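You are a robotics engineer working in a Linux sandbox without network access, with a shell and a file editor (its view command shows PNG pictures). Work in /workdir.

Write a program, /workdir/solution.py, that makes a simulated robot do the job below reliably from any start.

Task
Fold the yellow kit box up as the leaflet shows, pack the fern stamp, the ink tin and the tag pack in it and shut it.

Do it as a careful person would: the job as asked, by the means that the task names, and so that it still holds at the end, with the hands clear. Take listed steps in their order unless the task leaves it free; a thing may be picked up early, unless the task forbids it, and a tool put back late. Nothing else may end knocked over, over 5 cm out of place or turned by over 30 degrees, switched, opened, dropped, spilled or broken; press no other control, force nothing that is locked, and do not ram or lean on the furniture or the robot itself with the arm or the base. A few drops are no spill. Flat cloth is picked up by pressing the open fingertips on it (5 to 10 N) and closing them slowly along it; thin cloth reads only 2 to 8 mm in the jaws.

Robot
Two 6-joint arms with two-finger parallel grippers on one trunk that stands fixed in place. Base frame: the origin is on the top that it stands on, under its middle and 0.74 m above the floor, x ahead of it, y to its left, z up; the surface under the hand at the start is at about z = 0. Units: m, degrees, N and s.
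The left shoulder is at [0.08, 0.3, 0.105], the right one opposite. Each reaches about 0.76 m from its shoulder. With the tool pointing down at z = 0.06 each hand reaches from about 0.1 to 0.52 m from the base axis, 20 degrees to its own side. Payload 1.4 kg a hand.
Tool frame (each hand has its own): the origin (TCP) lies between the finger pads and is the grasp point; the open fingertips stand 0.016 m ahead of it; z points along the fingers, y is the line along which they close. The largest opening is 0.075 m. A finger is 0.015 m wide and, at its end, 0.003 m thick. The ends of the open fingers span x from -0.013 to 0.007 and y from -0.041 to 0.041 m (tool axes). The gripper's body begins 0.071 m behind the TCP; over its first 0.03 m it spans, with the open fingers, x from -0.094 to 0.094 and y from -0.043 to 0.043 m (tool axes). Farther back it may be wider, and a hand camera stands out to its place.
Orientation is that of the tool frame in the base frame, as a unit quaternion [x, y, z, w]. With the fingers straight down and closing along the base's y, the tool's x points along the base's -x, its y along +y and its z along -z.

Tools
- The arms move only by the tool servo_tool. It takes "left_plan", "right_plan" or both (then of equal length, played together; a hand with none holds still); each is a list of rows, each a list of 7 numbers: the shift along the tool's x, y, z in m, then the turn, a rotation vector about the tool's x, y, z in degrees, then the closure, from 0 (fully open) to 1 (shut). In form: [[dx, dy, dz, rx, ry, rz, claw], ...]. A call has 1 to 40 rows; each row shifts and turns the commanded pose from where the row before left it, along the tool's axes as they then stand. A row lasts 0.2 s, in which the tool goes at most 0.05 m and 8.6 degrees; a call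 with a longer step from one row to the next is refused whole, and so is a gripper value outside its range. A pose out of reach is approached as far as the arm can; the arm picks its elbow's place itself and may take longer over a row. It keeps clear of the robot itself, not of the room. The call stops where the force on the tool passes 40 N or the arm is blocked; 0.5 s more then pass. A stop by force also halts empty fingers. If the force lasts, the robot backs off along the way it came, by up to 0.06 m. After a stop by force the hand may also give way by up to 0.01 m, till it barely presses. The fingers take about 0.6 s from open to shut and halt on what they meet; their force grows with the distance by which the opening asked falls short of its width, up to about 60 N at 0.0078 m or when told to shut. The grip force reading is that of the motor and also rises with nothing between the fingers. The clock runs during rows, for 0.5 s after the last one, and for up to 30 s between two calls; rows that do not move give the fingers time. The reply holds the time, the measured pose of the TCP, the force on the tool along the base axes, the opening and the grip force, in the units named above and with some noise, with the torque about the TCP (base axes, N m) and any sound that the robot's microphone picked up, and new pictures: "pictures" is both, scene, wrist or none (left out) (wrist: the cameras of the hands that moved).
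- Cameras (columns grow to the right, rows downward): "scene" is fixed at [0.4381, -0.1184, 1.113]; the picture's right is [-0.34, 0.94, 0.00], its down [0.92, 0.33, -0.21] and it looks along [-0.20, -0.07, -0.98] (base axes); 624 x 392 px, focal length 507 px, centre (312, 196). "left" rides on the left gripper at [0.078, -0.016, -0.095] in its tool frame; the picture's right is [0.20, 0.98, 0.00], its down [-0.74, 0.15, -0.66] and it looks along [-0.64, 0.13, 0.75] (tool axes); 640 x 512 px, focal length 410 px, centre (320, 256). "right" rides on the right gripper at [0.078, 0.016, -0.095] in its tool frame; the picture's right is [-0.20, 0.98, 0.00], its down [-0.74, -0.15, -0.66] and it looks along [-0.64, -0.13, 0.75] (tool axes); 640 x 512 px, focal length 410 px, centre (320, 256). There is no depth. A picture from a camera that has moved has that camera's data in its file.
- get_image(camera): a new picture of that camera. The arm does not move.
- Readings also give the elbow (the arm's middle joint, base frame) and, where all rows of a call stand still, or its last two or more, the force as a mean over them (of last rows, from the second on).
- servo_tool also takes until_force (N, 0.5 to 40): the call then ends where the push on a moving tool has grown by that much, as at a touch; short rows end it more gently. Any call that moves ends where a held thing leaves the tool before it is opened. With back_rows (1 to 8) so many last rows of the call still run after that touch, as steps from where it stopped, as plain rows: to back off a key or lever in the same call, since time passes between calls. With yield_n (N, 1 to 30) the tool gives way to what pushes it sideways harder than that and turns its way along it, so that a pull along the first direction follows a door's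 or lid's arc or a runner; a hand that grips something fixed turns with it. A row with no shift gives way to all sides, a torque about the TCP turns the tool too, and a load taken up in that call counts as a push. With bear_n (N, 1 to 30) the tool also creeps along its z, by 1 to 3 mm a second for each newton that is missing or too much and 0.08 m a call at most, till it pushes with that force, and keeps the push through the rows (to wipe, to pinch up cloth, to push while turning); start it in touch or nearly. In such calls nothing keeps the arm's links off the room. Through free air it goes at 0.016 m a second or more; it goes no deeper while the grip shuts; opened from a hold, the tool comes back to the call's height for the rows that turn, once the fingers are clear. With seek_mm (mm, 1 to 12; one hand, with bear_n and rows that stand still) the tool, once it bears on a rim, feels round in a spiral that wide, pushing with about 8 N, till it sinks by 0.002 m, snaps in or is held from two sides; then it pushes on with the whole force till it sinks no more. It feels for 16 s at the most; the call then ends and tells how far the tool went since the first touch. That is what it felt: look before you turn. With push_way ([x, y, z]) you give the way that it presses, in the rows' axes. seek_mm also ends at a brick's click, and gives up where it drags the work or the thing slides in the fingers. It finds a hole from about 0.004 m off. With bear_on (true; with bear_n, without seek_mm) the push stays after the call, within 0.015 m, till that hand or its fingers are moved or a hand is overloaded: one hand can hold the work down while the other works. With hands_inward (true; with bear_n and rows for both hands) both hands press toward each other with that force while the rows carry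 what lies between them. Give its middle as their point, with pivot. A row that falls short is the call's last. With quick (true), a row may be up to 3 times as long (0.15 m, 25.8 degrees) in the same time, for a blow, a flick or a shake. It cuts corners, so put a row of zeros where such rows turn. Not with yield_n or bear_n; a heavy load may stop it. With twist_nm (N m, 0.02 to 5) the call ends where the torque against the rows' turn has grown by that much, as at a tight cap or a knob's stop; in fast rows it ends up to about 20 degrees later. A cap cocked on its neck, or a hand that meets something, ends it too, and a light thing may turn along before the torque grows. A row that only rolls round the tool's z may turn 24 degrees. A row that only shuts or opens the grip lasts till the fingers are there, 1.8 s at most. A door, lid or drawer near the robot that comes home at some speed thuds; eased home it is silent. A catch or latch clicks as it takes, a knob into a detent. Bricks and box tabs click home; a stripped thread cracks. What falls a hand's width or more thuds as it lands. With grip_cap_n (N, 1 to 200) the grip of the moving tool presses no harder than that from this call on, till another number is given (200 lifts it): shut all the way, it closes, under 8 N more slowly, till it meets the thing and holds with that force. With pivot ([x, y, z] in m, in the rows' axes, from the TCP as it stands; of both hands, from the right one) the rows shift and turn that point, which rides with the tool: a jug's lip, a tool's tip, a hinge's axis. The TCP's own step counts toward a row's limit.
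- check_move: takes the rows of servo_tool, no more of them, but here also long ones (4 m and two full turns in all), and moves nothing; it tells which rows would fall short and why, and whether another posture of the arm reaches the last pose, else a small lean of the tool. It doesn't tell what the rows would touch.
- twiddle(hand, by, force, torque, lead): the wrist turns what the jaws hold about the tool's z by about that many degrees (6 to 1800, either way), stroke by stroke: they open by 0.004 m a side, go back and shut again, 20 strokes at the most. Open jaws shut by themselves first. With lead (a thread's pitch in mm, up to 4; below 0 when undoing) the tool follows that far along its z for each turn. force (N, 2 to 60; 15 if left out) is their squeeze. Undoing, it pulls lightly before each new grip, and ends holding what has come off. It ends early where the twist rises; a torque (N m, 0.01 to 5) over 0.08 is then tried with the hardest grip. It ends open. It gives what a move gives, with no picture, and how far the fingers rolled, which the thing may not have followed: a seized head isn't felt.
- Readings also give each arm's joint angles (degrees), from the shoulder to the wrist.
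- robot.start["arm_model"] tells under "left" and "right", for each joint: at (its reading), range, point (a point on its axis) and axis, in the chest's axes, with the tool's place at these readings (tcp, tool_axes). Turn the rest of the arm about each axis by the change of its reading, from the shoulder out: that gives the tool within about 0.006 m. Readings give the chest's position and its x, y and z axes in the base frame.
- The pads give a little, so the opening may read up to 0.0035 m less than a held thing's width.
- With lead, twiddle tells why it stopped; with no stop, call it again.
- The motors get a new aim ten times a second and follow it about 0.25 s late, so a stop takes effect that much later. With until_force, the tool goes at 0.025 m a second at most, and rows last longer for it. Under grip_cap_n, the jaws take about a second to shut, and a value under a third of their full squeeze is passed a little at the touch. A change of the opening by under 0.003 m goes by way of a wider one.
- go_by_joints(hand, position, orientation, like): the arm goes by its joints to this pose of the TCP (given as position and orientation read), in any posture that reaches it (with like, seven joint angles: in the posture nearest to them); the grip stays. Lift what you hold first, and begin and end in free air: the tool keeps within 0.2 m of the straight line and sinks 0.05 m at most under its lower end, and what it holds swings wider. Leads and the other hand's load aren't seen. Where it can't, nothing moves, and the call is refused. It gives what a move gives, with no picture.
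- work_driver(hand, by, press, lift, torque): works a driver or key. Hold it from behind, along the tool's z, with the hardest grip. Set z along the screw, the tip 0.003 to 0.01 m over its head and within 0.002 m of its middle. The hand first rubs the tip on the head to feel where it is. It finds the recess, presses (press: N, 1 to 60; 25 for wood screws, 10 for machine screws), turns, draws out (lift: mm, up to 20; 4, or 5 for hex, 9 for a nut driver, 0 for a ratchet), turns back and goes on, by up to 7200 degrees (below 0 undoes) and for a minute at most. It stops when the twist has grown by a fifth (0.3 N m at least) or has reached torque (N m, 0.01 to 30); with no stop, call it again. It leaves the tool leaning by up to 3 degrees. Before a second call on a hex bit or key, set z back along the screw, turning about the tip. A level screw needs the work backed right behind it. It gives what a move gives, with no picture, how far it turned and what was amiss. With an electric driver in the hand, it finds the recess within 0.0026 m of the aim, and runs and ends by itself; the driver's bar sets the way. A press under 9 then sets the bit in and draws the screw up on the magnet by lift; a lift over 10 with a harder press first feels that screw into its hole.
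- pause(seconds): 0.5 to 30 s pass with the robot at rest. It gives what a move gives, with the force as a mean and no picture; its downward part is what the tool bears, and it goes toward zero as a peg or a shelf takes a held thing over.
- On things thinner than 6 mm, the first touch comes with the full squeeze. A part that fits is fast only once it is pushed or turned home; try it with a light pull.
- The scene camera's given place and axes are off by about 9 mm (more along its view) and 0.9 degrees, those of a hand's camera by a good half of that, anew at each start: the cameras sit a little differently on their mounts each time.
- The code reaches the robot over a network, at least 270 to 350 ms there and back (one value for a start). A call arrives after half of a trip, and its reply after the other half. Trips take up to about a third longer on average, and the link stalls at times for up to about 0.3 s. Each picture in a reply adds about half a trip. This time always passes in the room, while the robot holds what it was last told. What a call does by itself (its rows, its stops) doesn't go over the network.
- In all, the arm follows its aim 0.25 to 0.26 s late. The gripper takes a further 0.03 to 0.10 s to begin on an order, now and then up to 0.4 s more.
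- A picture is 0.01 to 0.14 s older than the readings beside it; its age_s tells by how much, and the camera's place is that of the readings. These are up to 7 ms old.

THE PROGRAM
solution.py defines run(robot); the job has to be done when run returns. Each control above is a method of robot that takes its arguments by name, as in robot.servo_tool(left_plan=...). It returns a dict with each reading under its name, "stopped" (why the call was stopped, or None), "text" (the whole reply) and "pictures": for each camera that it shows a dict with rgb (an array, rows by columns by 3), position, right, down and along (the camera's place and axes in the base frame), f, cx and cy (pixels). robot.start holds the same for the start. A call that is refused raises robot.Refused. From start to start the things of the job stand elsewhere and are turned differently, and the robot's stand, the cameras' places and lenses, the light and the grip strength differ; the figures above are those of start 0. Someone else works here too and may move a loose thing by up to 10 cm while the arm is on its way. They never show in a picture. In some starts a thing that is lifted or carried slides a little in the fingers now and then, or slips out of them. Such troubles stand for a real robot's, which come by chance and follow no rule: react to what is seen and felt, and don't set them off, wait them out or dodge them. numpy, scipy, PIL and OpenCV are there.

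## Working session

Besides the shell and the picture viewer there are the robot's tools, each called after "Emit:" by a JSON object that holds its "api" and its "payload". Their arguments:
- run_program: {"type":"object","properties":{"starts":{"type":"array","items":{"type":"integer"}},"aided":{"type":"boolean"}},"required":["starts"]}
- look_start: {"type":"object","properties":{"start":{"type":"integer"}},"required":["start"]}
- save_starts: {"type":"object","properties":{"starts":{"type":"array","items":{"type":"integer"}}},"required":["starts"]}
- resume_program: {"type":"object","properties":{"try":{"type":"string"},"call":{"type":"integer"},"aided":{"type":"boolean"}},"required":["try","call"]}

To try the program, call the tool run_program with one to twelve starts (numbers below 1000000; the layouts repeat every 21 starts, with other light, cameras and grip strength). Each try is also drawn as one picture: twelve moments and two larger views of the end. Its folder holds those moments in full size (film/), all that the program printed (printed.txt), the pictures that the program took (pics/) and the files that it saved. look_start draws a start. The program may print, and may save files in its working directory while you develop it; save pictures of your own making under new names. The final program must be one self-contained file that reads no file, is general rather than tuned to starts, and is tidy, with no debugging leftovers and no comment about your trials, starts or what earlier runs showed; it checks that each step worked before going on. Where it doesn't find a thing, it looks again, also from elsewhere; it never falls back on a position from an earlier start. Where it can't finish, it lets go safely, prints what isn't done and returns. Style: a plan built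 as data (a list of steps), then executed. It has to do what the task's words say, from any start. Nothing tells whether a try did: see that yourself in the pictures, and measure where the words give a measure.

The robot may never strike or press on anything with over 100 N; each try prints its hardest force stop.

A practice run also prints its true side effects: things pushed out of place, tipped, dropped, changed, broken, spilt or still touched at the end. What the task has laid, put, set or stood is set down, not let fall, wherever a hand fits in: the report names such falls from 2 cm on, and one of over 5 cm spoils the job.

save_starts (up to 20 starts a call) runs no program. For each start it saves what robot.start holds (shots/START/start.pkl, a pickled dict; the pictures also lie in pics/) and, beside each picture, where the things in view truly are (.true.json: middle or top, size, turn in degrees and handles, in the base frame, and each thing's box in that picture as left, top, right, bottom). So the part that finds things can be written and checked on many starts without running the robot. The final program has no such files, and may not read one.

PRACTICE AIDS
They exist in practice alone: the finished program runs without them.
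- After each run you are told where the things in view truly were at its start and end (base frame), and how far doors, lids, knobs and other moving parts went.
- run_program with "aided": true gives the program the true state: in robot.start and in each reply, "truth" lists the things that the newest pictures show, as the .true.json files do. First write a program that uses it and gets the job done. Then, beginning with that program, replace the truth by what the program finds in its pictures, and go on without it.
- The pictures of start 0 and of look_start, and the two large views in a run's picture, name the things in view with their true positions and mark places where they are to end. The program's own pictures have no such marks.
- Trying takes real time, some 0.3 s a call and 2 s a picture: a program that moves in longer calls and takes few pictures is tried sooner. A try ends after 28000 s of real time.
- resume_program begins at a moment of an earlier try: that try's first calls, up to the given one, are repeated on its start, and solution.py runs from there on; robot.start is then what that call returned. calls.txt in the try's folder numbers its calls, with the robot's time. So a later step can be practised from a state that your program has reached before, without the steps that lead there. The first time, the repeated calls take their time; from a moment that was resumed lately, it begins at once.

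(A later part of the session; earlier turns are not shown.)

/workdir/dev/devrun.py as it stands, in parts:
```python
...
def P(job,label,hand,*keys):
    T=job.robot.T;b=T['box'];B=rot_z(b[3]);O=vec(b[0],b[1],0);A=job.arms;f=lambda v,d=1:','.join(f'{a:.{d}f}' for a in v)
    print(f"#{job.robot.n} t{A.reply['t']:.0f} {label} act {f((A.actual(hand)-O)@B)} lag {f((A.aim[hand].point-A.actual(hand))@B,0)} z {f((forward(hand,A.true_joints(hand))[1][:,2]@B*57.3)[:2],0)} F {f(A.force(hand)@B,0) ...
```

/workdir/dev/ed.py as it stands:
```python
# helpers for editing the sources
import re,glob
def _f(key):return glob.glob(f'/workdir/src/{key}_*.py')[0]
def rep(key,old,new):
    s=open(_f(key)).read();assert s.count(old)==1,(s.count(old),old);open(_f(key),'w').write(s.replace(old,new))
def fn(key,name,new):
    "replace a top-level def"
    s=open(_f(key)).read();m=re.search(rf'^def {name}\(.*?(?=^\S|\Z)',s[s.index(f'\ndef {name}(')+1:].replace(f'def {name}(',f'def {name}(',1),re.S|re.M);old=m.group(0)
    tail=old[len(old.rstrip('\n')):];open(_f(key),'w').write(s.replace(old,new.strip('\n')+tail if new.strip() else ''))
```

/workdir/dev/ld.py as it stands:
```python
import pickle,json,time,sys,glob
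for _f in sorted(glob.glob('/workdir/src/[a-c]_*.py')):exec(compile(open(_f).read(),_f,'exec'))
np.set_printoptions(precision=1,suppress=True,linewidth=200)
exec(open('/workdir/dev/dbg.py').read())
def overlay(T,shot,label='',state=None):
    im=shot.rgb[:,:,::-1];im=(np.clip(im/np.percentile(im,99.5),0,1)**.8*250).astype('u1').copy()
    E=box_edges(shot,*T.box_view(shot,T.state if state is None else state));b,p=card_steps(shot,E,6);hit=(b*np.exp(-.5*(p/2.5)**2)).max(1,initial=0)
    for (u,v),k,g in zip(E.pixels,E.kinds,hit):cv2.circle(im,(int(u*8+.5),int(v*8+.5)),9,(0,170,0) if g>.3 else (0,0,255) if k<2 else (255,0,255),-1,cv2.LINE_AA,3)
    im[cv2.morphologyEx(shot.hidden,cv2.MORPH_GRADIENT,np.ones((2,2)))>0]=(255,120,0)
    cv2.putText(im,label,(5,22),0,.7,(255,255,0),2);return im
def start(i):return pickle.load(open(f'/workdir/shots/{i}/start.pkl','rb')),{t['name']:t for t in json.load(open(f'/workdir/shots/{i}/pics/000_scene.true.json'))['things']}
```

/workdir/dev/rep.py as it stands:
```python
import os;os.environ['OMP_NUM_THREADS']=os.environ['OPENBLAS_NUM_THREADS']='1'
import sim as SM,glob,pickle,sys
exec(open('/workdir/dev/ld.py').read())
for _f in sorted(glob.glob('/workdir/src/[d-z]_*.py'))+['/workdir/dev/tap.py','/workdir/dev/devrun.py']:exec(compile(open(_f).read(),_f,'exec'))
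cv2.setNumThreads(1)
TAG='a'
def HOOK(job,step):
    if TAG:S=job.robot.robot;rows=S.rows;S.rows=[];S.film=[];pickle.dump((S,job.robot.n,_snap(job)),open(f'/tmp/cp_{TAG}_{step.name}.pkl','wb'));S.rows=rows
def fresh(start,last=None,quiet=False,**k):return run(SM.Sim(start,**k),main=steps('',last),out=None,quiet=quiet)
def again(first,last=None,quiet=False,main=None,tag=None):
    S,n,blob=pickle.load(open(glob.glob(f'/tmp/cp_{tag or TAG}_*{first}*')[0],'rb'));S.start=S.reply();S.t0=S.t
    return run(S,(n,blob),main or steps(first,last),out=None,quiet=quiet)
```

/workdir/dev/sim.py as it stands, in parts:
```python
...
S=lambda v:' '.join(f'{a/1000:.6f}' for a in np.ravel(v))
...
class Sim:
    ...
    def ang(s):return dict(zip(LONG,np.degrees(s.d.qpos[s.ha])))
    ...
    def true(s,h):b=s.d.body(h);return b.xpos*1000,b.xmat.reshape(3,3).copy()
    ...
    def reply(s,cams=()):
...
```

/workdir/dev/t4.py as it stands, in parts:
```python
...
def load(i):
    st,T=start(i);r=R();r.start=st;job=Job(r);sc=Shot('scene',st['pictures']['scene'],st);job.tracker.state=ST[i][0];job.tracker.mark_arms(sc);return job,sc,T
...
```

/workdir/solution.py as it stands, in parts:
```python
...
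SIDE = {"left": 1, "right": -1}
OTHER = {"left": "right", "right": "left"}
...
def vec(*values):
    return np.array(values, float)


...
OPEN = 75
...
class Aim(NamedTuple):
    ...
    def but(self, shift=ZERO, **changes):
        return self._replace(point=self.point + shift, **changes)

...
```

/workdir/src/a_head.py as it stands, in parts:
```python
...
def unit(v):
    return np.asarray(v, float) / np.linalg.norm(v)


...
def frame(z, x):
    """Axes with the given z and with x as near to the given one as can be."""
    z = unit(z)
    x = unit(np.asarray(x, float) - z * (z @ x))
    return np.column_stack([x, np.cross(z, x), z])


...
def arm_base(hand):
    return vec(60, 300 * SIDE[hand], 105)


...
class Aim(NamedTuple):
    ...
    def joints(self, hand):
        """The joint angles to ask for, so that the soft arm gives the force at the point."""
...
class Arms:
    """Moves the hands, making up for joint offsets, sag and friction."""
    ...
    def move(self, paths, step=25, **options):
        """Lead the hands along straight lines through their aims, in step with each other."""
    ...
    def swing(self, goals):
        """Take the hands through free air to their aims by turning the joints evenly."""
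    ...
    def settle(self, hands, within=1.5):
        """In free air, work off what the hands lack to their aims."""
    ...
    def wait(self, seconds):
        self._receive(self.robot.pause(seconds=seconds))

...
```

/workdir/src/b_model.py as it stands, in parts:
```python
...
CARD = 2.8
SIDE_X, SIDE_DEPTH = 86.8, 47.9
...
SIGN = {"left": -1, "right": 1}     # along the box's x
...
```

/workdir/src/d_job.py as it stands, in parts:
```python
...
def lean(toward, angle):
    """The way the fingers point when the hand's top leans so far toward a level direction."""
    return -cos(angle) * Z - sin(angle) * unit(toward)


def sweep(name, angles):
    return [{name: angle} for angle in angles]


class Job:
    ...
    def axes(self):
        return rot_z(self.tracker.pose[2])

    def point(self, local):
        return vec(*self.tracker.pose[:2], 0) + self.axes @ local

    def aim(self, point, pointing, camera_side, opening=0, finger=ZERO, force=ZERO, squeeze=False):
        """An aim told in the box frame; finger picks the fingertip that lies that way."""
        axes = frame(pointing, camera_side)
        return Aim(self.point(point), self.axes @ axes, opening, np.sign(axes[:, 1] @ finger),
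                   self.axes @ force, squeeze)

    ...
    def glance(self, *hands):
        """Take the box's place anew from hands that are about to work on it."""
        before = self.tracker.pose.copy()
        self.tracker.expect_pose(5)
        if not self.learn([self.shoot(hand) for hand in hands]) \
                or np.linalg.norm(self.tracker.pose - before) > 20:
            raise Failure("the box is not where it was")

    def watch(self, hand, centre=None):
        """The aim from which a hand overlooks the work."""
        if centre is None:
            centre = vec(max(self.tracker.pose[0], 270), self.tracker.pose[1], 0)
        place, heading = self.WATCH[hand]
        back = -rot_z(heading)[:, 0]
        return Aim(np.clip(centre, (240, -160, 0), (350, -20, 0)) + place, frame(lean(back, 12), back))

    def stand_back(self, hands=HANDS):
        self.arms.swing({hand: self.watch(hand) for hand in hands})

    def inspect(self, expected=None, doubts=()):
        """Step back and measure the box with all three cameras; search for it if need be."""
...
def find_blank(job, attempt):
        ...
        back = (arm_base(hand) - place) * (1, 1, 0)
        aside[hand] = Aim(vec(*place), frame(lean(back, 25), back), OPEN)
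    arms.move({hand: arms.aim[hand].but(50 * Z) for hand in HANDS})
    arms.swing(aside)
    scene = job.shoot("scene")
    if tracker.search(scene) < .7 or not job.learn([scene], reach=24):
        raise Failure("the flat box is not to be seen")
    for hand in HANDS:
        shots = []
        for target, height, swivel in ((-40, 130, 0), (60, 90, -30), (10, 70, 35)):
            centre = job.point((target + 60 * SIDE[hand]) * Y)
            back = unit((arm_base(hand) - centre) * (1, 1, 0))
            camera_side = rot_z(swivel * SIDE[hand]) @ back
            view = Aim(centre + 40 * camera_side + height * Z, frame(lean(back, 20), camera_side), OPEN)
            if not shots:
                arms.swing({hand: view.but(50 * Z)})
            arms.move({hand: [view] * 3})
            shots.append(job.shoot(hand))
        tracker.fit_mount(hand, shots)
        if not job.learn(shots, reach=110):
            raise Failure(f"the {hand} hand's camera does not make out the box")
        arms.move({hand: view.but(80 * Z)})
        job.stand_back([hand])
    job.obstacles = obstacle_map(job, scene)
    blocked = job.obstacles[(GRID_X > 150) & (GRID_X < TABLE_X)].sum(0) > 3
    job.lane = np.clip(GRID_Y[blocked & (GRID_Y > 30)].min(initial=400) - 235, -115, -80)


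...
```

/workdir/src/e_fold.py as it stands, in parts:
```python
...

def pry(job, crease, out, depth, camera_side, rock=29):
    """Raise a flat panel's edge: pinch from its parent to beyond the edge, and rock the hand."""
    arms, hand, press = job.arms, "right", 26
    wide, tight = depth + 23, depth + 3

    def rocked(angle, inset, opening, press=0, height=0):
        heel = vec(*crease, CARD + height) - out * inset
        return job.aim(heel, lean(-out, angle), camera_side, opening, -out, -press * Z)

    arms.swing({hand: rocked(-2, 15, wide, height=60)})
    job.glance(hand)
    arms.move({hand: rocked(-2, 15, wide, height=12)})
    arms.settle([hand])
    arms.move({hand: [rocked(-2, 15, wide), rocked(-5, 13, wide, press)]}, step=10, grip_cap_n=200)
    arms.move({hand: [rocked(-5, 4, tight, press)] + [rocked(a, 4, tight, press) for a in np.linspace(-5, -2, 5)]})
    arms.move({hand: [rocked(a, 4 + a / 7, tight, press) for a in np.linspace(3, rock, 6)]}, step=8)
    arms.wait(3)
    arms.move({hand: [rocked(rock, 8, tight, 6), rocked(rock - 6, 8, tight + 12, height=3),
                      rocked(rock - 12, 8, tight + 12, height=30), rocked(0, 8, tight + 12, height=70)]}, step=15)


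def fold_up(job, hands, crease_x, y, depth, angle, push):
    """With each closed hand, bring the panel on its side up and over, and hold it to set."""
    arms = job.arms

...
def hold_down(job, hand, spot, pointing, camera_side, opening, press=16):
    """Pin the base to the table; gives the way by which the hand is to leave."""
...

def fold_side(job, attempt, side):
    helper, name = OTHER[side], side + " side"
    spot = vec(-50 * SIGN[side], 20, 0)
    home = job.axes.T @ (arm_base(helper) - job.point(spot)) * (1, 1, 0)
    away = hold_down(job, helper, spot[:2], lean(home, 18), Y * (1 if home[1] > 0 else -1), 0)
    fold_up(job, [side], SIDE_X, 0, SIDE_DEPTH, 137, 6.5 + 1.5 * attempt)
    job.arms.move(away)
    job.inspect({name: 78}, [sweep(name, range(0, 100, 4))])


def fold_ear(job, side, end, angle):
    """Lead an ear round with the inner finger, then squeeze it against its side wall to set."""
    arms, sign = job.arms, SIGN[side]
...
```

View /workdir/start0/pics/000_scene.png

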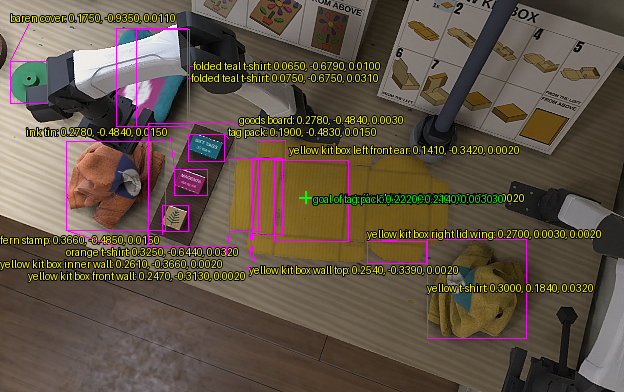

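```bash
cd /workdir/dev; cat lg.py; ls /tmp/cp_* | head -40; cat > /tmp/a.py <<'E'
exec(open('rep.py').read())
TAG=None
import types
_mv=Arms._play
def main(job):
    def play(s,rows,goals,options):
        _mv(s,rows,goals,options)
        if 'right' in rows:P(job,'','right','RS');print('    q',job.arms.joints['right'].round(),job.arms.reply['contacts'])
    Arms._play=play
    pry(job,(SIDE_X,0),X,SIDE_DEPTH,-Y)
j=again('raise the right',main=main,tag='s9',quiet=True)
E
python3 /tmp/a.py
```

```text
# lg.py RUN a b : per call readings
import sys
exec(open('/workdir/dev/rep.py').read().replace('import sim as SM,','import '))
d=sorted(glob.glob(f'/workdir/runs/{sys.argv[1].replace("last","")}*'))[-1]
L=pickle.load(open(d+'/log.pkl','rb'))
for e in L:
    if int(sys.argv[2])<=e['n']<=int(sys.argv[3]) and 'left_position' in e['r']:
        j=_restore(e['keep'],None);j.arms.reply=e['r'];o=e['line']
        b=e['T'].get('box',np.r_[j.tracker.pose[:2],0,j.tracker.pose[2]]);B=rot_z(b[3]);O=vec(b[0],b[1],0)
        for h in HANDS:
            if f' {h[0]}F' in e['line']:o+=f" | aim {(j.arms.aim[h].point-O)@B} act {(j.arms.actual(h)-O)@B} z {forward(h,j.arms.true_joints(h))[1][:,2]@B*57.3}"
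        print(o,b[[0,1,3]],*[f'{k}={e["T"].get(k,0):.0f}' for k in sys.argv[4:]])
/tmp/cp_a_find the flat box.pkl
/tmp/cp_a_fold the front wall up.pkl
/tmp/cp_a_fold the left ears in.pkl
/tmp/cp_a_fold the right ears in.pkl
/tmp/cp_a_fold the sides up.pkl
/tmp/cp_a_raise the front edge.pkl
/tmp/cp_a_raise the left edge.pkl
/tmp/cp_a_raise the right edge.pkl
/tmp/cp_a_roll the front wall over.pkl
/tmp/cp_a_turn it to face the robot.pkl
/tmp/cp_s12_find the flat box.pkl
/tmp/cp_s12_raise the right edge.pkl
/tmp/cp_s19_find the flat box.pkl
/tmp/cp_s19_fold the right side up.pkl
/tmp/cp_s19_raise the right edge.pkl
/tmp/cp_s19_turn the box to face the robot.pkl
/tmp/cp_s20_find the flat box.pkl
/tmp/cp_s20_fold the right side up.pkl
/tmp/cp_s20_raise the right edge.pkl
/tmp/cp_s20_turn the box to face the robot.pkl
/tmp/cp_s5_find the flat box.pkl
/tmp/cp_s5_raise the right edge.pkl
/tmp/cp_s7_find the flat box.pkl
/tmp/cp_s7_raise the right edge.pkl
/tmp/cp_s7_turn it to face the robot.pkl
/tmp/cp_s9_find the flat box.pkl
/tmp/cp_s9_raise the right edge.pklTraceback (most recent call last):
  File "/tmp/a.py", line 1, in <module>
    exec(open('rep.py').read())
    ~~~~^^^^^^^^^^^^^^^^^^^^^^^
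  File "<string>", line 2, in <module>
ModuleNotFoundError: No module named 'sim'
```

```bash
cd /workdir/dev; sed -i '1s/^/import sys;sys.path.insert(0,"\/workdir\/dev")\n/' rep.py; python3 /tmp/a.py
```

```text
#22 t40  act 73.9,-0.7,62.5 lag -1,0,0 z -2,0 F -4,-3,-1 w70.9 g0 box 251,-153,10 RS=-0.0
    q [ 35.  21.  90.  70.  89. -65.] {'board-table': np.float64(2.0)}
#24 t42  act 71.5,-2.1,13.9 lag 1,2,1 z -2,-0 F 0,-1,2 w70.9 g0 box 251,-153,10 RS=-0.0
    q [ 35.  24.  98.  60.  89. -65.] {'board-table': np.float64(2.0)}
#25 t43  act 72.1,-1.4,13.6 lag 1,1,1 z -2,-0 F -0,-2,1 w70.9 g0 box 251,-153,10 RS=-0.0
    q [ 35.  24.  98.  60.  89. -65.] {'board-table': np.float64(2.0)}
#26 t44  act 72.0,-0.9,13.7 lag 1,0,1 z -2,-0 F -1,-1,0 w70.9 g0 box 251,-153,10 RS=-0.0
    q [ 35.  24.  98.  60.  89. -65.] {'board-table': np.float64(2.0)}
#27 t46  act 75.6,1.6,6.7 lag -1,-2,-4 z -4,-1 F -13,-4,25 w70.2 g0 box 251,-153,10 RS=0.0
    q [ 35.  32.  99.  52.  85. -66.] {'BW-table': np.float64(0.5), 'LBE-table': np.float64(0.3), 'board-table': np.float64(2.0), 'base-table': np.float64(1.7), 'RS-table': np.float64(0.6), 'base-rfingtip': np.float64(3.2), 'rfingtip-table': np.float64(25.1)}
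#28 t48  act 90.0,1.3,4.1 lag -10,-2,-1 z 0,0 F 5,1,26 w50.9 g0 box 255,-153,10 RS=0.1
    q [ 35.  30. 103.  51.  86. -65.] {'BW-table': np.float64(4.0), 'RFE-table': np.float64(0.9), 'RBE-table': np.float64(2.7), 'rfingtip-table': np.float64(30.9), 'board-table': np.float64(2.0), 'base-table': np.float64(15.2), 'FW-table': np.float64(1.2), 'RS-table': np.float64(3.4), 'RS-rfingtip': np.float64(26.5)}
#29 t52  act 88.9,1.0,4.8 lag -12,-2,-2 z 30,0 F 8,1,20 w49.9 g0 box 254,-153,10 RS=0.1
    q [ 44.   6. 138.  30.  97. -56.] {'base-table': np.float64(15.6), 'FW-table': np.float64(1.3), 'BW-table': np.float64(3.8), 'RS-table': np.float64(3.4), 'RFE-table': np.float64(0.9), 'RBE-table': np.float64(2.6), 'board-table': np.float64(2.0), 'RS-rfingtip': np.float64(25.9)}
#31 t59  act 88.3,2.3,76.1 lag -2,-4,-3 z 1,0 F -6,-2,-1 w62.9 g0 box 245,-152,9 RS=-0.0
    q [ 36.  20.  90.  71.  90. -64.] {'base-table': np.float64(13.3), 'FW-table': np.float64(1.0), 'BW-table': np.float64(3.2), 'RS-table': np.float64(2.9), 'RFE-table': np.float64(1.1), 'RBE-table': np.float64(1.2), 'board-table': np.float64(2.0), 'RS-rfingtip': np.float64(21.8), 'base-rfingtip': np.float64(0.6)}
== @31 end t=58.9
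```

```bash
cd /workdir/dev; ls ../runs | tail -8; tail -25 ../runs/026*/solution.py 2>/dev/null | cut -c1-220; cat ../runs/026*/out.txt | cut -c1-170 | head -50
```

```text
022_start6
023_start6
024_start6
025_start6
026_start6
027_start6
027_start7
027_start9
def pry2(job, crease, out, depth, camera_side, keys, press=26, shut=5):
    arms, hand, inset = job.arms, "right", 15
    span = depth + inset + 8
    def rocked(angle, press, opening, height=0, inset=9):
        heel = vec(*crease, CARD + height) - out * inset
        return job.aim(heel, lean(-out, angle), camera_side, opening, -out, -press * Z)
    arms.swing({hand: rocked(-2, 0, span, 60, inset)})
    job.glance(hand)
    arms.move({hand: rocked(-2, 0, span, 12, inset)})
    arms.settle([hand])
    arms.move({hand: [rocked(-2, 0, span, 0, inset), rocked(-5, press, span, 0, inset)]}, step=10);P(job,'press',hand,*keys)
    w=depth+shut
    arms.aim[hand]=rocked(-5, press, w, 0, inset-(span-w)/2)
    arms.move({hand: [rocked(a, press, w) for a in np.linspace(-5,-2,6)]});P(job,'close',hand,*keys)
    for a in (3,9,14,20,26,32,38):
        arms.move({hand: rocked(a, press, w)}, step=8);P(job,f'rock{a}',hand,*keys)
        if job.robot.T[keys[0]]<1 and a>5:break
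    arms.move({hand: rocked(10, 16, w)}, step=10)
    arms.move({hand: [rocked(10, 6, 75)] * 3 + [rocked(10, 0, 75, 6), rocked(10, 0, 75, 35), rocked(0, 0, 75, 70)]}, step=20);P(job,'up',hand,*keys)
def MAIN(job):
    job.robot.quiet=True
    job.arms.swing({"left": job.watch("left").but(70 * Y)})
    pry2(job, (0, INNER_Y+4), -Y, INNER_DEPTH+4, X, ('IW','WT'))
    pry2(job, (SIDE_X, 0), X, SIDE_DEPTH, -Y, ('RS',))
    pry2(job, (-SIDE_X, 0), -X, SIDE_DEPTH, -Y, ('LS',), shut=1)
   @91 see1 0.94 -1.9,5.0,0.1
#96 t166 press act -6.9,-118.4,2.3 lag 2,5,1 z -1,2 F 0,10,24 w72.1 g0 box 278,-118,-86 IW=0.0 WT=0.0
#97 t168 close act -6.4,-123.2,3.3 lag 3,9,-0 z -1,-1 F 0,-3,20 w57.0 g10 box 273,-119,-87 IW=2.3 WT=2.9
#98 t169 rock3 act -6.3,-122.7,3.2 lag 3,9,-0 z -1,-5 F 1,-3,20 w57.0 g9 box 273,-119,-87 IW=5.0 WT=5.5
#99 t170 rock9 act -6.3,-122.1,3.6 lag 3,8,-1 z -1,-11 F 1,-3,20 w56.4 g8 box 273,-119,-87 IW=8.6 WT=9.2
#100 t172 rock14 act -6.3,-121.1,3.5 lag 3,7,-1 z -1,-16 F 0,-4,20 w56.2 g6 box 273,-119,-87 IW=11.4 WT=12.2
#101 t173 rock20 act -5.9,-120.1,3.8 lag 2,6,-1 z -1,-21 F 1,-4,18 w55.6 g3 box 273,-119,-87 IW=14.1 WT=16.0
#102 t174 rock26 act -5.8,-119.3,3.6 lag 2,5,-1 z -0,-26 F 0,-4,18 w55.4 g0 box 273,-119,-87 IW=14.1 WT=22.6
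#103 t175 rock32 act -5.8,-118.8,3.5 lag 2,5,-1 z -0,-31 F 2,-4,18 w54.8 g0 box 273,-119,-87 IW=14.1 WT=28.6
#104 t176 rock38 act -5.8,-118.1,2.9 lag 2,4,-0 z 0,-36 F 1,-6,17 w54.0 g0 box 273,-119,-87 IW=-1.0 WT=10.1
#106 t181 up act -5.0,-114.6,81.2 lag 1,-2,-8 z -2,0 F 1,0,0 w74.8 g0 box 276,-119,-87 IW=-1.0 WT=10.1
   @108 see1 0.95 0.2,1.1,0.3 IW~-0(5)
#113 t192 press act 73.3,1.9,0.6 lag -3,-1,2 z -2,1 F -6,1,24 w70.7 g0 box 276,-119,-87 RS=0.1
#114 t194 close act 78.6,1.9,1.1 lag -5,-2,2 z 0,1 F 2,0,22 w55.6 g15 box 276,-122,-86 RS=3.5
#115 t195 rock3 act 78.3,1.9,1.5 lag -5,-2,1 z 5,1 F 2,0,23 w55.4 g14 box 276,-122,-86 RS=9.3
#116 t196 rock9 act 77.6,2.0,1.9 lag -4,-2,1 z 10,1 F 4,-1,24 w54.8 g11 box 276,-122,-86 RS=16.3
#117 t198 rock14 act 76.4,1.8,2.4 lag -3,-2,0 z 15,1 F 2,-0,22 w54.5 g9 box 276,-122,-86 RS=22.4
#118 t199 rock20 act 75.4,1.7,2.7 lag -2,-2,0 z 20,0 F 2,-1,21 w54.0 g6 box 276,-122,-86 RS=29.0
#119 t200 rock26 act 74.5,1.5,2.6 lag -1,-2,0 z 26,0 F 2,-0,21 w53.2 g3 box 276,-122,-86 RS=36.3
#120 t201 rock32 act 73.5,1.6,2.3 lag 0,-2,1 z 31,0 F 3,-0,22 w52.7 g0 box 276,-122,-86 RS=43.5
#121 t203 rock38 act 72.7,1.5,1.9 lag 1,-2,1 z 36,1 F 2,-2,22 w51.6 g0 box 276,-122,-86 RS=17.8
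#123 t207 up act 71.9,-0.4,75.1 lag 3,0,-2 z 1,1 F 0,-1,-2 w75.1 g0 box 276,-121,-86 RS=13.8
   @125 see1 0.84 -1.8,1.8,0.1 IW~-0(5) RS~-1(14)
#128 t215 press act -76.1,-3.6,2.9 lag 2,2,-0 z 3,-1 F 7,-1,26 w70.2 g0 box 276,-121,-86 LS=0.1
#129 t217 close act -85.0,-2.4,1.6 lag 10,-0,1 z -0,0 F -2,0,24 w51.6 g13 box 275,-116,-87 LS=3.2
#130 t218 rock3 act -84.2,-2.4,2.0 lag 10,-0,1 z -5,0 F -3,-1,22 w51.3 g12 box 275,-116,-87 LS=8.5
#131 t220 rock9 act -83.1,-2.8,1.8 lag 9,0,1 z -11,0 F -3,-0,22 w51.0 g10 box 275,-116,-87 LS=15.0
#132 t221 rock14 act -82.0,-3.9,1.0 lag 7,1,2 z -15,0 F -2,-0,23 w51.0 g9 box 275,-116,-87 LS=20.3
#133 t222 rock20 act -81.5,-3.9,1.2 lag 7,1,2 z -21,-0 F -4,-0,21 w50.5 g7 box 275,-116,-87 LS=26.9
#134 t223 rock26 act -80.6,-4.2,0.9 lag 6,2,2 z -26,-0 F -4,-0,22 w50.0 g4 box 275,-116,-87 LS=33.0
#135 t224 rock32 act -79.4,-4.8,0.3 lag 5,2,3 z -31,-0 F -5,-1,20 w49.4 g2 box 275,-116,-87 LS=39.8
#136 t226 rock38 act -78.7,-4.9,-0.1 lag 4,2,3 z -35,-1 F -4,0,19 w47.8 g0 box 275,-116,-87 LS=15.1
#138 t230 up act -78.4,-4.5,72.8 lag -0,3,-0 z -0,-0 F 1,-0,-0 w75.1 g0 box 276,-120,-86 LS=13.4
== @138 end t=230.5
```

```bash
cd /workdir; python3 - <<'E'
import json,numpy as np
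for i in range(21):
    T={t['name']:t for t in json.load(open(f'shots/{i}/pics/000_scene.true.json'))['things']}
    f=lambda n:(','.join(f'{a*1000:.0f}' for a in T[n]['centre'][:2])+f",{T[n].get('yaw',0):.0f}") if n in T else '-'
    print(i,'box',f('yellow kit box'),'board',f('goods board'),'shirt',f('yellow t-shirt'))
E
```

```text
0 box 222,-215,14 board 278,-484,89 shirt 300,184,0
1 box 241,-120,-1 board 240,-422,101 shirt 250,234,0
2 box 263,-157,16 board 237,-429,84 shirt 250,234,0
3 box 303,-188,-14 board 250,-433,91 shirt 250,234,0
4 box 292,-131,27 board 269,-416,76 shirt 250,234,0
5 box 260,2,-26 board 351,-322,85 shirt 300,334,0
6 box 281,-190,10 board 249,-465,87 shirt 300,184,0
7 box 264,-109,32 board 290,-390,90 shirt 300,234,0
8 box 202,-104,-2 board 258,-424,84 shirt 250,234,0
9 box 251,-153,10 board 217,-455,72 shirt 300,184,0
10 box 278,-139,-22 board 314,-389,90 shirt 300,284,0
11 box 251,-191,-23 board 239,-437,90 shirt 250,234,0
12 box 163,-112,-1 board 283,-436,90 shirt 250,234,0
13 box 237,-190,-14 board 247,-435,88 shirt 250,234,0
14 box 230,-164,-26 board 261,-438,92 shirt 250,234,0
15 box 240,-214,23 board 294,-490,89 shirt 300,184,0
16 box 244,-143,-27 board 215,-436,89 shirt 250,234,0
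17 box 221,-155,-9 board 218,-433,92 shirt 250,234,0
18 box 235,-193,1 board 251,-435,91 shirt 250,234,0
19 box 292,-218,-32 board 276,-482,89 shirt 300,184,0
20 box 318,-191,4 board 251,-438,95 shirt 250,234,0
```

```bash
cd /workdir/dev; cat > /tmp/e.py <<'E'
exec(open('ed.py').read())
fn('e','pry','''
def pry(job, crease, out, depth, camera_side, rock=29):
    """Raise a flat panel's edge: pinch from its parent to beyond the edge, and rock the hand."""
    arms, hand, press = job.arms, "right", 26
    tight = depth + 3

    def rocked(angle, inset, opening, press=0, height=0):
        heel = vec(*crease, CARD + height) - out * inset
        return job.aim(heel, lean(-out, angle), camera_side, opening, -out, -press * Z)

    def spanning(angle, opening, **keys):
        return rocked(angle, opening - depth - 6, opening, **keys)

    arms.swing({"left": job.watch("left").but(70 * Y), hand: spanning(-2, OPEN, height=60)})
    job.glance(hand)
    arms.move({hand: spanning(-2, OPEN, height=12)})
    arms.settle([hand])
    arms.move({hand: [spanning(-2.5, OPEN), spanning(-4, OPEN, press=press)]}, step=10, grip_cap_n=200)
    arms.move({hand: [rocked(*row, press) for row in np.linspace((-4, OPEN - depth - 6, OPEN), (-1.5, 2, tight), 7)]})
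    arms.move({hand: [rocked(a, 3 + a / 7, tight, press) for a in np.linspace(3, rock, 6)]}, step=8)
    arms.wait(3)
    arms.move({hand: [rocked(rock, 8, tight, 6), rocked(rock - 6, 8, tight + 12, height=3),
                      rocked(rock - 12, 8, tight + 12, height=30), rocked(0, 8, tight + 12, height=70)]}, step=15)
''')
rep('e','''    job.arms.swing({"left": job.watch("left").but(70 * Y)})
''','')
fn('e','fold_side','''
def fold_side(job, attempt, side):
    helper, name, out = OTHER[side], side + " side", SIGN[side] * X
    spot = 20 * Y - 58 * out
    home = unit(job.axes.T @ (arm_base(helper) - job.point(spot)) * (1, 1, 0))
    job.arms.swing({side: job.aim(150 * out + 70 * Z, lean(out, 28), -Y)})
    away = hold_down(job, helper, spot[:2], lean(home - out / 2, 18), Y * np.sign(home[1]), 0)
    fold_up(job, [side], SIDE_X, 0, SIDE_DEPTH, 137, 6.5 + 1.5 * attempt)
    job.arms.move(away)
    job.stand_back([helper])
    job.inspect({name: 78}, [sweep(name, range(0, 100, 4))])
''')
rep('d','''        shots = []
        for target, height, swivel in ((-40, 130, 0), (60, 90, -30), (10, 70, 35)):
            centre = job.point((target + 60 * SIDE[hand]) * Y)
''','''        shots = []
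        middle = next(y for y in range(60 * SIDE[hand], 600, 10)
                      if np.linalg.norm(job.point(y * Y) - arm_base(hand)) > 290)
        for target, height, swivel in ((-40, 140, 0), (60, 90, -30), (10, 70, 35)):
            centre = job.point((middle + target) * Y)
''')
E
python3 /tmp/e.py; cat > t.py <<'E'
exec(open('/workdir/dev/rep.py').read())
first,_,last=sys.argv[1].rpartition(':')
for a in sys.argv[2:]:
    TAG='s'+a;print('#### start',a);j=again(first,last) if first else fresh(int(a),last,edge=440)
E
time (python3 t.py 'right edge' 9 12 5 0 > /tmp/o1 & python3 t.py 'right edge' 7 20 19 15 > /tmp/o2; wait); cat /tmp/o1 /tmp/o2 | cut -c1-150
```

```text
#### start 9
== @0 find the flat box
#14 find_blank t27 rF5,1,2 w75  {'rcam-mount!': 32} 
#16 find_blank t30 rF0,-5,0 w75  {'rcam-mount!': 23, 'lbody-rwrist': 14} 
== @21 raise the right edge
#28 pry t50 rF4,3,25 w54  box=254,-152,1,10,0  
#29 pry t54 rF6,2,24 w52  box=257,-152,1,11,0 RS=38  
#31 pry t60 rF-6,-3,-1 w63  box=252,-153,1,10,0 RS=17  
   @36 see3 0.98 1.1,-0.6,-0.0 RS~17
== @36 end t=65.0
#### start 12
== @0 find the flat box
#1 find_blank t1 lF4,0,3 w75 rF-3,3,-3 w75  box=159,-110,2,1,0 {'IW-mount': 324, 'mount-tab': 115} 
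#2 find_blank t4 lF5,0,4 w75 rF3,-3,6 w75  box=157,-109,3,2,0  
   @3 see1 0.85 -3.1,-0.8,0.1
#4 find_blank t8 lF-1,6,-5 w75  {'LBE-mast': 2} 
#5 find_blank t10 lF1,-5,3 w75  {'IW-mount': 540, 'mount-tab': 48} 
#7 find_blank t12 lF0,-6,1 w75  t-shirt=250,281,0,0,0  
   @10 see3 0.84 -3.9,-2.9,-0.6
#11 find_blank t18 lF-1,5,-2 w75  {'IW-mount': 526} 
#13 find_blank t26 rF3,2,4 w75  box=156,-107,2,2,1  
#14 find_blank t28 rF4,1,4 w75  {'rcam-mount!': 45} 
#16 find_blank t30 rF0,-5,-2 w75  {'rcam-mount!': 30} 
== @21 raise the right edge
#22 pry t42 lF2,-4,2 w-0 rF-3,-5,-1 w75  {'IW-mount': 524} 
#24 pry t43 rF3,1,3 w75  {'IW-mount': 526} 
#25 pry t45 rF-7,-3,28 w74  FW=0 t-shirt=251,282,0,0,0  
#26 pry t47 rF-1,1,25 w52  RS=2  
#27 pry t50 rF2,-1,24 w50  {'LBE-mast': 5} 
#29 pry t57 rF-4,-3,-2 w63  LBE=2  
   @34 see3 0.95 -0.2,0.9,-0.1 RS~3
#39 pry t70 rF0,1,25 w52  LBE=0 RS=4  
#40 pry t73 rF1,0,25 w50  box=157,-106,2,3,0 RS=37  
#41 pry t77  RS=13 {'LBE-mast': 3} 
#43 stand_back t82 lF-2,4,-3 w-0 rF2,4,5 w-0  LBE=2  
   @47 see3 0.95 -0.2,0.7,-0.1 RS~14
== @47 end t=83.6
#### start 5
== @0 find the flat box
   @3 see1 0.96 15.8,-16.1,0.0
#14 find_blank t26 rF3,1,2 w75  {'rcam-mount!': 22} 
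== @21 raise the right edge
#31 pry t56 rF-4,-4,-3 w63  box=258,4,1,-26,0  
   @36 see3 0.96 0.1,-0.7,-0.1 RS~-0
#43 pry t73 rF2,3,26 w52  RS=2  
#44 pry t76 rF5,3,26 w51  box=260,4,1,-26,0 RS=37  
#46 pry t82 rF-4,-3,-2 w63  box=258,5,1,-26,0 RS=16  
   @51 see3 0.95 -0.2,-1.2,-0.1 RS~16
== @51 end t=85.8
#### start 0
== @0 find the flat box
   @3 see1 0.95 -7.5,-0.8,0.4
   @10 see3 0.97 -4.5,-4.2,-0.2
#14 find_blank t28 rF4,2,4 w75  {'rcam-mount!': 40} 
#16 find_blank t31 rF0,-5,-1 w75  {'rcam-mount!': 29} 
== @21 raise the right edge
#27 pry t50 rF2,2,27 w51  RS=2  
#28 pry t54 rF6,3,25 w50  RS=4  
#30 pry t61 rF-5,-1,-2 w63  box=220,-214,1,14,0  
   @35 see3 0.97 0.4,-0.6,-0.1 RS~4
#40 pry t75 rF3,2,25 w53  box=222,-213,1,15,0  
#41 pry t79 rF6,3,24 w51  box=224,-213,1,15,0 RS=41  
#43 pry t86 rF-8,-2,-2 w63  box=221,-213,1,14,0 RS=19  
   @48 see3 0.97 0.6,-0.5,-0.1 RS~18
== @48 end t=90.8
#### start 7
== @0 find the flat box
   @3 see1 0.96 -6.4,1.7,-0.3
   @10 see3 0.97 -0.8,-3.1,-0.2
#16 find_blank t30 rF0,-2,3 w75  {'rcam-mount!': 11} 
== @21 raise the right edge
#26 pry t48 rF4,6,27 w52  box=266,-108,1,32,0  
#27 pry t52 rF5,6,25 w51  box=268,-107,1,33,0 RS=37  
#29 pry t59 rF-7,-6,-3 w63  box=266,-108,1,32,0 RS=17  
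   @34 see3 0.97 -0.9,-0.4,-0.1 RS~16
== @34 end t=64.3
#### start 20
== @0 find the flat box
   @3 see1 0.97 19.1,0.7,-0.3
#14 find_blank t26 rF5,-1,3 w75  {'rcam-mount!': 16} 
#16 find_blank t29 rF-1,-1,4 w75  {'rcam-mount!': 16} 
== @21 raise the right edge
#26 pry t47 rF8,5,26 w51  box=314,-191,1,4,0 RS=2  
#27 pry t51 rF4,3,29 w50  RS=4  
   @34 see3 0.97 0.6,-0.8,-0.0 RS~3
#39 pry t73 rF7,5,26 w51  box=310,-190,1,4,0 RS=5  
#40 pry t77 rF5,3,29 w50  RS=8  
   @47 see3 0.97 0.7,-0.6,-0.0 RS~8
#52 pry t98 rF7,3,28 w54  box=308,-189,1,4,0  
#53 pry t102 rF4,3,27 w51  box=310,-190,1,5,0 RS=46  
#55 pry t109 rF-8,-3,-2 w63  RS=23  
   @60 see3 0.98 0.3,-0.6,-0.0 RS~22
== @60 end t=113.6
#### start 19
== @0 find the flat box
   @3 see1 0.93 3.6,-8.9,-0.7
   @10 see3 0.94 0.7,-3.3,-0.4
#14 find_blank t28 rF5,-2,3 w75  {'rcam-mount!': 37} 
#16 find_blank t31 rF-3,-4,-1 w75  {'rcam-mount!': 26} 
== @21 raise the right edge
#29 pry t51 rF5,1,23 w51  RS=2  
#32 pry t60 rF-6,0,-2 w63  box=290,-215,1,-32,0  
   @37 see3 0.95 -0.3,-1.9,-0.2 RS~0
#46 pry t84 rF-6,1,-2 w63  box=290,-213,1,-32,0  
   @51 see3 0.95 -0.4,-1.8,-0.2 RS~1
#57 pry t100 rF6,0,25 w50  RS=3  
#59 pry t106 rF-6,0,-2 w63  box=289,-210,1,-32,0  
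   @64 see3 0.95 -0.6,-1.7,-0.2 RS~2
NOT DONE raise the right edge
== @64 end t=109.7
#### start 15
== @0 find the flat box
   @3 see1 0.96 11.1,-3.5,0.7
   @10 see3 0.97 8.6,-0.9,0.5
#14 find_blank t28 rF4,1,3 w75  {'rcam-mount!': 32} 
#16 find_blank t31 rF2,-4,0 w75  {'rcam-mount!': 23} 
#18 find_blank t35 rF0,5,2 w75  {'lfingtip-rfingroot': 2} 
#20 find_blank t37 rF-3,-2,-9 w75  {'lbody-rfingroot': 6} 
#21 stand_back t40 rF2,5,3 w-0  {'lbody-rfingroot': 27} 
== @21 raise the right edge
#27 pry t51 rF3,2,25 w51  RS=1  
#28 pry t55 rF6,2,24 w50  RS=3  
   @35 see3 0.97 0.6,-0.7,-0.2 RS~3
#40 pry t78 rF3,2,25 w51  box=239,-212,1,24,0  
#41 pry t82 rF6,1,24 w50  RS=7  
#43 pry t89 rF-4,-2,-2 w63  box=237,-213,1,23,0  
   @48 see3 0.98 0.5,-0.5,-0.2 RS~6
#54 pry t110 rF5,2,24 w50  RS=11  
   @61 see3 0.98 0.4,-0.4,-0.3 RS~11
== @61 end t=121.4
real	1m37.749s
user	2m44.238s
sys	0m0.755s
```

```bash
cd /workdir/dev; cat > /tmp/a.py <<'E'
exec(open('rep.py').read())
TAG=None
import mujoco
for st in sys.argv[1:]:
    j=again('raise the right',main=lambda job:pry(job,(SIDE_X,0),X,SIDE_DEPTH,-Y),tag='s'+st,quiet=True);S=j.robot.robot
    n=0
    for t,q in S.rows:
        S.d.qpos[:]=q;mujoco.mj_kinematics(S.m,S.d);Pp,R=S.true('right');w=q[S.fa['right']].sum()*1000
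        b=S.d.body('base');B=b.xmat.reshape(3,3);o=b.xpos*[1000,1000,0]
        tips=sorted([tuple((Pp+R@[0,s*w/2,16]-o)@B) for s in(1,-1)]);z=R[:,2]@B*57.3
        if tips[0][2]<8 and n<16:n+=1;print(f'{t:.1f} heel {tips[0][0]:.1f},{tips[0][2]:.1f} toe {tips[1][0]:.1f},{tips[1][2]:.1f} tilt {z[0]:.1f},{z[1]:.1f} RS {S.ang()["RS"]:.1f}') if n%2==0 else 0
E
python3 /tmp/a.py 0 19 20 5
```

```text
== @30 end t=61.1
47.1 heel 67.5,3.6 toe 142.3,0.1 tilt -2.6,-0.3 RS -0.1
47.5 heel 67.8,3.4 toe 142.2,0.1 tilt -2.5,-0.2 RS -0.0
48.7 heel 67.9,3.6 toe 142.2,0.1 tilt -2.6,-0.2 RS -0.0
49.1 heel 72.4,2.7 toe 140.1,0.1 tilt -2.2,-0.2 RS 0.1
49.5 heel 73.2,2.7 toe 134.5,0.1 tilt -2.4,-0.0 RS 0.1
49.9 heel 83.5,2.6 toe 134.7,0.8 tilt -2.0,0.2 RS 2.2
51.1 heel 83.5,2.6 toe 134.7,3.1 tilt 0.5,0.2 RS 4.9
51.5 heel 83.4,2.8 toe 134.4,6.2 tilt 3.8,0.2 RS 8.6
== @32 end t=60.2
47.5 heel 69.2,2.7 toe 144.2,0.2 tilt -2.0,0.3 RS 0.1
47.9 heel 69.2,2.8 toe 144.1,0.1 tilt -2.0,0.3 RS 0.1
49.2 heel 69.2,2.8 toe 144.0,0.1 tilt -2.0,0.1 RS 0.1
49.6 heel 70.5,2.7 toe 137.8,0.1 tilt -2.2,0.1 RS 0.1
50.0 heel 75.6,2.6 toe 134.7,0.6 tilt -2.0,0.3 RS 0.6
50.4 heel 83.6,2.7 toe 134.7,1.4 tilt -1.5,0.6 RS 1.6
51.6 heel 83.6,2.8 toe 134.6,4.7 tilt 2.2,1.1 RS 5.6
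52.0 heel 83.6,3.0 toe 134.1,9.6 tilt 7.4,1.0 RS 11.4
== @29 end t=58.3
43.9 heel 67.3,2.8 toe 142.2,-1.1 tilt -3.0,-0.2 RS 0.1
44.3 heel 67.3,2.7 toe 142.2,-1.4 tilt -3.1,-0.1 RS 0.1
44.7 heel 67.3,2.7 toe 142.2,-2.1 tilt -3.6,-0.1 RS 0.3
45.9 heel 67.3,2.7 toe 142.2,-2.5 tilt -3.9,-0.1 RS 0.4
46.3 heel 67.3,2.7 toe 134.5,-3.1 tilt -4.9,-0.1 RS 0.3
46.7 heel 73.8,2.6 toe 134.3,-2.1 tilt -4.4,0.1 RS 1.6
47.1 heel 83.5,2.6 toe 134.6,-0.6 tilt -3.6,0.3 RS 2.2
48.3 heel 83.5,2.6 toe 134.6,1.9 tilt -0.7,0.1 RS 5.1
== @31 end t=56.5
43.9 heel 68.1,3.4 toe 142.8,0.1 tilt -2.5,0.2 RS -0.0
44.3 heel 68.2,2.8 toe 142.8,0.1 tilt -2.1,-0.1 RS 0.0
44.7 heel 68.2,2.7 toe 142.8,0.1 tilt -2.0,-0.1 RS 0.1
45.9 heel 68.2,2.7 toe 142.8,0.1 tilt -2.0,-0.2 RS 0.1
46.3 heel 69.0,2.7 toe 136.3,0.1 tilt -2.2,-0.1 RS 0.1
46.7 heel 74.3,2.6 toe 134.6,0.1 tilt -2.4,0.1 RS 1.3
47.1 heel 83.7,2.6 toe 134.7,0.9 tilt -2.0,0.4 RS 1.4
48.4 heel 83.7,2.7 toe 134.7,3.9 tilt 1.3,0.7 RS 4.6
```

```bash
cd /workdir/dev; cat > /tmp/e.py <<'E'
exec(open('ed.py').read())
rep('d','''        middle = next(y for y in range(60 * SIDE[hand], 600, 10)
                      if np.linalg.norm(job.point(y * Y) - arm_base(hand)) > 290)
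        for target, height, swivel in ((-40, 140, 0), (60, 90, -30), (10, 70, 35)):
            centre = job.point((middle + target) * Y)
''','''        nearest = next(y for y in range(60 * SIDE[hand] - 40, 900, 10)
                       if np.linalg.norm((job.point(y * Y) - arm_base(hand))[:2]) > 255)
        for target, height, swivel in ((0, 130, 0), (70, 90, -30), (30, 70, 35)):
            centre = job.point((nearest + target) * Y)
''')
rep('d','centre + 40 * camera_side + height * Z, frame(lean(back, 20), camera_side)','centre + 20 * camera_side + height * Z, frame(lean(back, 16), camera_side)')
rep('d','''        job.stand_back([hand])
    job.obstacles''','''        arms.swing({hand: job.watch(hand).but(70 * Y * (hand == "left"))})
    job.obstacles''')
E
python3 /tmp/e.py; sed -i 's/,edge=440)/,edge=480)/' t.py; time (python3 t.py 'turn' 9 5 > /tmp/o1 & python3 t.py 'turn' 7 0 > /tmp/o2; wait); cat /tmp/o1 /tmp/o2 | grep -v 'pry t' | cut -c1-150
```

```text
#### start 9
== @0 find the flat box
== @21 raise the right edge
   @36 see3 0.98 1.4,-1.0,-0.1 RS~2
   @50 see3 0.98 1.4,-0.8,-0.1 RS~4
   @63 see3 0.98 1.2,-0.8,-0.1 RS~18
== @63 fold the right side up
#65 hold_down t123 lF1,33,-5 w-0  {'lwrist-rupper': 23} 
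#67 hold_down t125 lF0,29,8 w-0  {'lwrist-rupper': 79} 
#70 settle t128 lF-4,14,1 w-0  box=248,-150,1,10,0  
   @73 see1 0.93 3.7,-1.6,0.2
#74 fold_up t133 rF-25,-20,2 w-0  box=247,-148,1,10,0 LS=2 {'lwrist-rupper': 77, 'LF-shirt': 2} 
#76 settle t135 rF-31,-31,3 w-0  t-shirt=300,246,0,0,0  
#77 settle t136 rF-32,-31,5 w-0  box=247,-146,1,10,0  
#78 fold_up t141 rF6,-14,2 w-0  box=244,-145,1,9,0 LS=0 t-shirt=301,247,0,0,0  
   @87 see3 0.98 1.4,-0.9,-0.1 RS~18
#89 hold_down t166 lF4,38,-3 w-0  {'lwrist-rupper': 32} 
#92 settle t169 lF4,34,12 w-0  {'lwrist-rupper': 197} 
#95 hold_down t173 lF3,17,23 w-0  {'lwrist-rupper': 93} 
   @97 see1 0.91 3.9,-1.7,0.3
#98 fold_up t176 rF-39,-30,4 w-0  LS=2 {'lwrist-rupper': 84} 
#99 settle t177 rF-38,-30,3 w-0  box=244,-144,1,9,0 {'LF-shirt': 2} 
#102 fold_up t184 rF0,-13,3 w-0  box=235,-148,1,9,0 LS=0 t-shirt=301,250,0,0,0  
   @111 see3 0.98 1.5,-0.7,-0.1 RS~18
#113 hold_down t208 lF5,38,-2 w-0  {'lwrist-rupper': 37} 
#116 settle t211 lF3,29,13 w-0  {'lwrist-rupper': 71} 
#117 settle t212 lF1,8,4 w-0  box=234,-148,1,9,0  
#118 settle t213 lF-4,10,0 w-0  box=228,-144,1,8,0 {'lwrist-rupper': 28} 
   @121 see1 0.90 5.2,-2.9,0.4
#122 fold_up t218 rF-27,-24,4 w-0  LS=2 {'lwrist-rupper': 80} 
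#125 settle t221 rF-24,-23,5 w-0  box=228,-143,1,8,0  
#127 fold_up t232  box=227,-140,1,7,0  
#128 fold_up t235 rF-1,0,-2 w-0  LS=1  
   @135 see3 0.98 1.8,-0.7,-0.1 RS~18
NOT DONE fold the right side up
== @135 end t=244.2
#### start 5
== @0 find the flat box
   @3 see1 0.96 15.6,-16.0,0.1
   @10 see3 0.98 0.1,-3.5,-0.0
== @21 raise the right edge
   @36 see3 0.96 0.5,-1.0,-0.1 RS~0
   @51 see3 0.95 0.4,-1.4,-0.1 RS~1
   @66 see3 0.95 0.2,-1.7,-0.2 RS~2
NOT DONE raise the right edge
== @66 end t=111.7
#### start 7
== @0 find the flat box
   @3 see1 0.96 -6.4,1.7,-0.3
   @10 see3 0.97 -0.9,-3.7,-0.2
== @21 raise the right edge
   @37 see3 0.96 -0.2,-0.3,-0.0 RS~2
   @51 see3 0.97 -0.6,-0.4,-0.1 RS~5
   @64 see3 0.96 -1.1,-0.6,-0.2 RS~19
== @64 fold the right side up
#66 hold_down t131 lF3,63,-1 w-0  {'lwrist-rfore': 39} 
#68 hold_down t133 lF-1,50,22 w-0  {'lwrist-rupper': 53} 
#72 hold_down t138 lF4,13,27 w-0  {'lwrist-rupper': 166} 
#75 fold_up t141 rF-68,-66,-13 w-0  LS=2 {'lwrist-rupper': 64} 
#78 settle t144 rF-77,-85,-14 w-0  box=265,-106,1,33,0  
#79 fold_up t149 rF-1,-6,4 w-0  LS=1 {'lfore-rupper': 13} 
#81 fold_up t158 rF-20,-20,-5 w-0  box=265,-105,1,33,0 {'lwrist-rupper': 24} 
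#82 fold_side t160 lF-8,57,-32 w-0  box=262,-104,1,32,0 {'lfore-rupper': 56} 
   @88 see3 0.96 -0.9,-0.5,-0.2 RS~19
#90 hold_down t174 lF2,74,-4 w-0  {'lwrist-rfore': 50} 
#92 hold_down t176 lF1,68,24 w-0  {'lwrist-rupper': 68} 
#103 fold_up t193 rF2,2,3 w-0  box=257,-105,1,32,0  
#105 fold_up t202 rF-9,-8,-4 w-0  {'lwrist-rupper': 12} 
#106 fold_side t204 lF-6,40,-26 w-0  box=251,-110,1,31,0 {'lfore-rupper': 37} 
   @112 see3 0.96 0.2,0.2,-0.1 RS~19
#114 hold_down t218 lF0,66,-5 w-0  {'lwrist-rfore': 73, 'lwrist-rupper': 54} 
#120 hold_down t226 lF4,14,28 w-0  {'lwrist-rupper': 129} 
   @122 see1 0.94 3.1,-1.3,0.2
#123 fold_up t228 rF-41,-47,-1 w-0  box=251,-108,1,31,0 LS=3 {'lwrist-rupper': 70} 
#126 settle t231 rF-60,-64,-3 w-0  box=251,-106,1,31,0  
#127 fold_up t237 rF-9,-14,8 w-0  box=250,-104,1,31,0 LS=1  
#129 fold_up t246 rF-20,-18,-4 w-0  box=250,-102,1,31,0  
#130 fold_side t248 lF-2,45,-26 w-0  {'lfore-rupper': 40} 
#131 stand_back t250 lF3,-6,3 w-0  {'lwrist-rupper': 122} 
   @136 see3 0.96 -0.0,0.1,-0.1 RS~19
NOT DONE fold the right side up
== @136 end t=255.4
#### start 0
== @0 find the flat box
   @3 see1 0.95 -7.5,-0.8,0.4
   @10 see3 0.96 -5.3,-5.4,-0.2
== @21 raise the right edge
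   @35 see3 0.97 0.3,-0.7,-0.1 RS~3
   @48 see3 0.97 0.2,-0.7,-0.1 RS~18
== @48 fold the right side up
#50 hold_down t98 lF4,59,-8 w-0  {'lwrist-rupper': 49} 
   @58 see1 0.96 2.5,-3.0,-0.0
#63 fold_up t116 rF5,-37,8 w-0  box=212,-203,1,19,0 RS=109 {'LS-mount': 3, 'LLW-mast': 3} 
#64 fold_up t122  RS=112  
#65 fold_up t125 rF-7,-35,-1 w-0  RS=64  
   @72 see3 0.96 0.8,-0.8,-0.2 RS~62(64)
#74 hold_down t141 lF6,72,-4 w-0  {'lwrist-rupper': 64} 
#87 fold_up t159 rF-1,-36,11 w-0  RS=126 {'LS-mount': 8, 'LLW-mast': 5} 
#89 fold_up t168 rF-14,-34,-2 w-0  RS=74 {'LS-mount': 4} 
   @96 see3 0.96 0.8,-0.9,-0.3 RS~71(74)
#98 hold_down t184 lF6,73,-4 w-0  {'lwrist-rupper': 65} 
   @106 see1 0.93 4.8,-3.2,-0.1
#111 fold_up t202 rF-4,-36,10 w-0  box=211,-201,1,18,0 {'LS-mount': 2, 'LLW-mast': 2} 
   @120 see3 0.96 0.9,-1.0,-0.3 RS~71(74)
NOT DONE fold the right side up
== @120 end t=220.9
real	1m39.158s
user	2m50.188s
sys	0m0.402s
```

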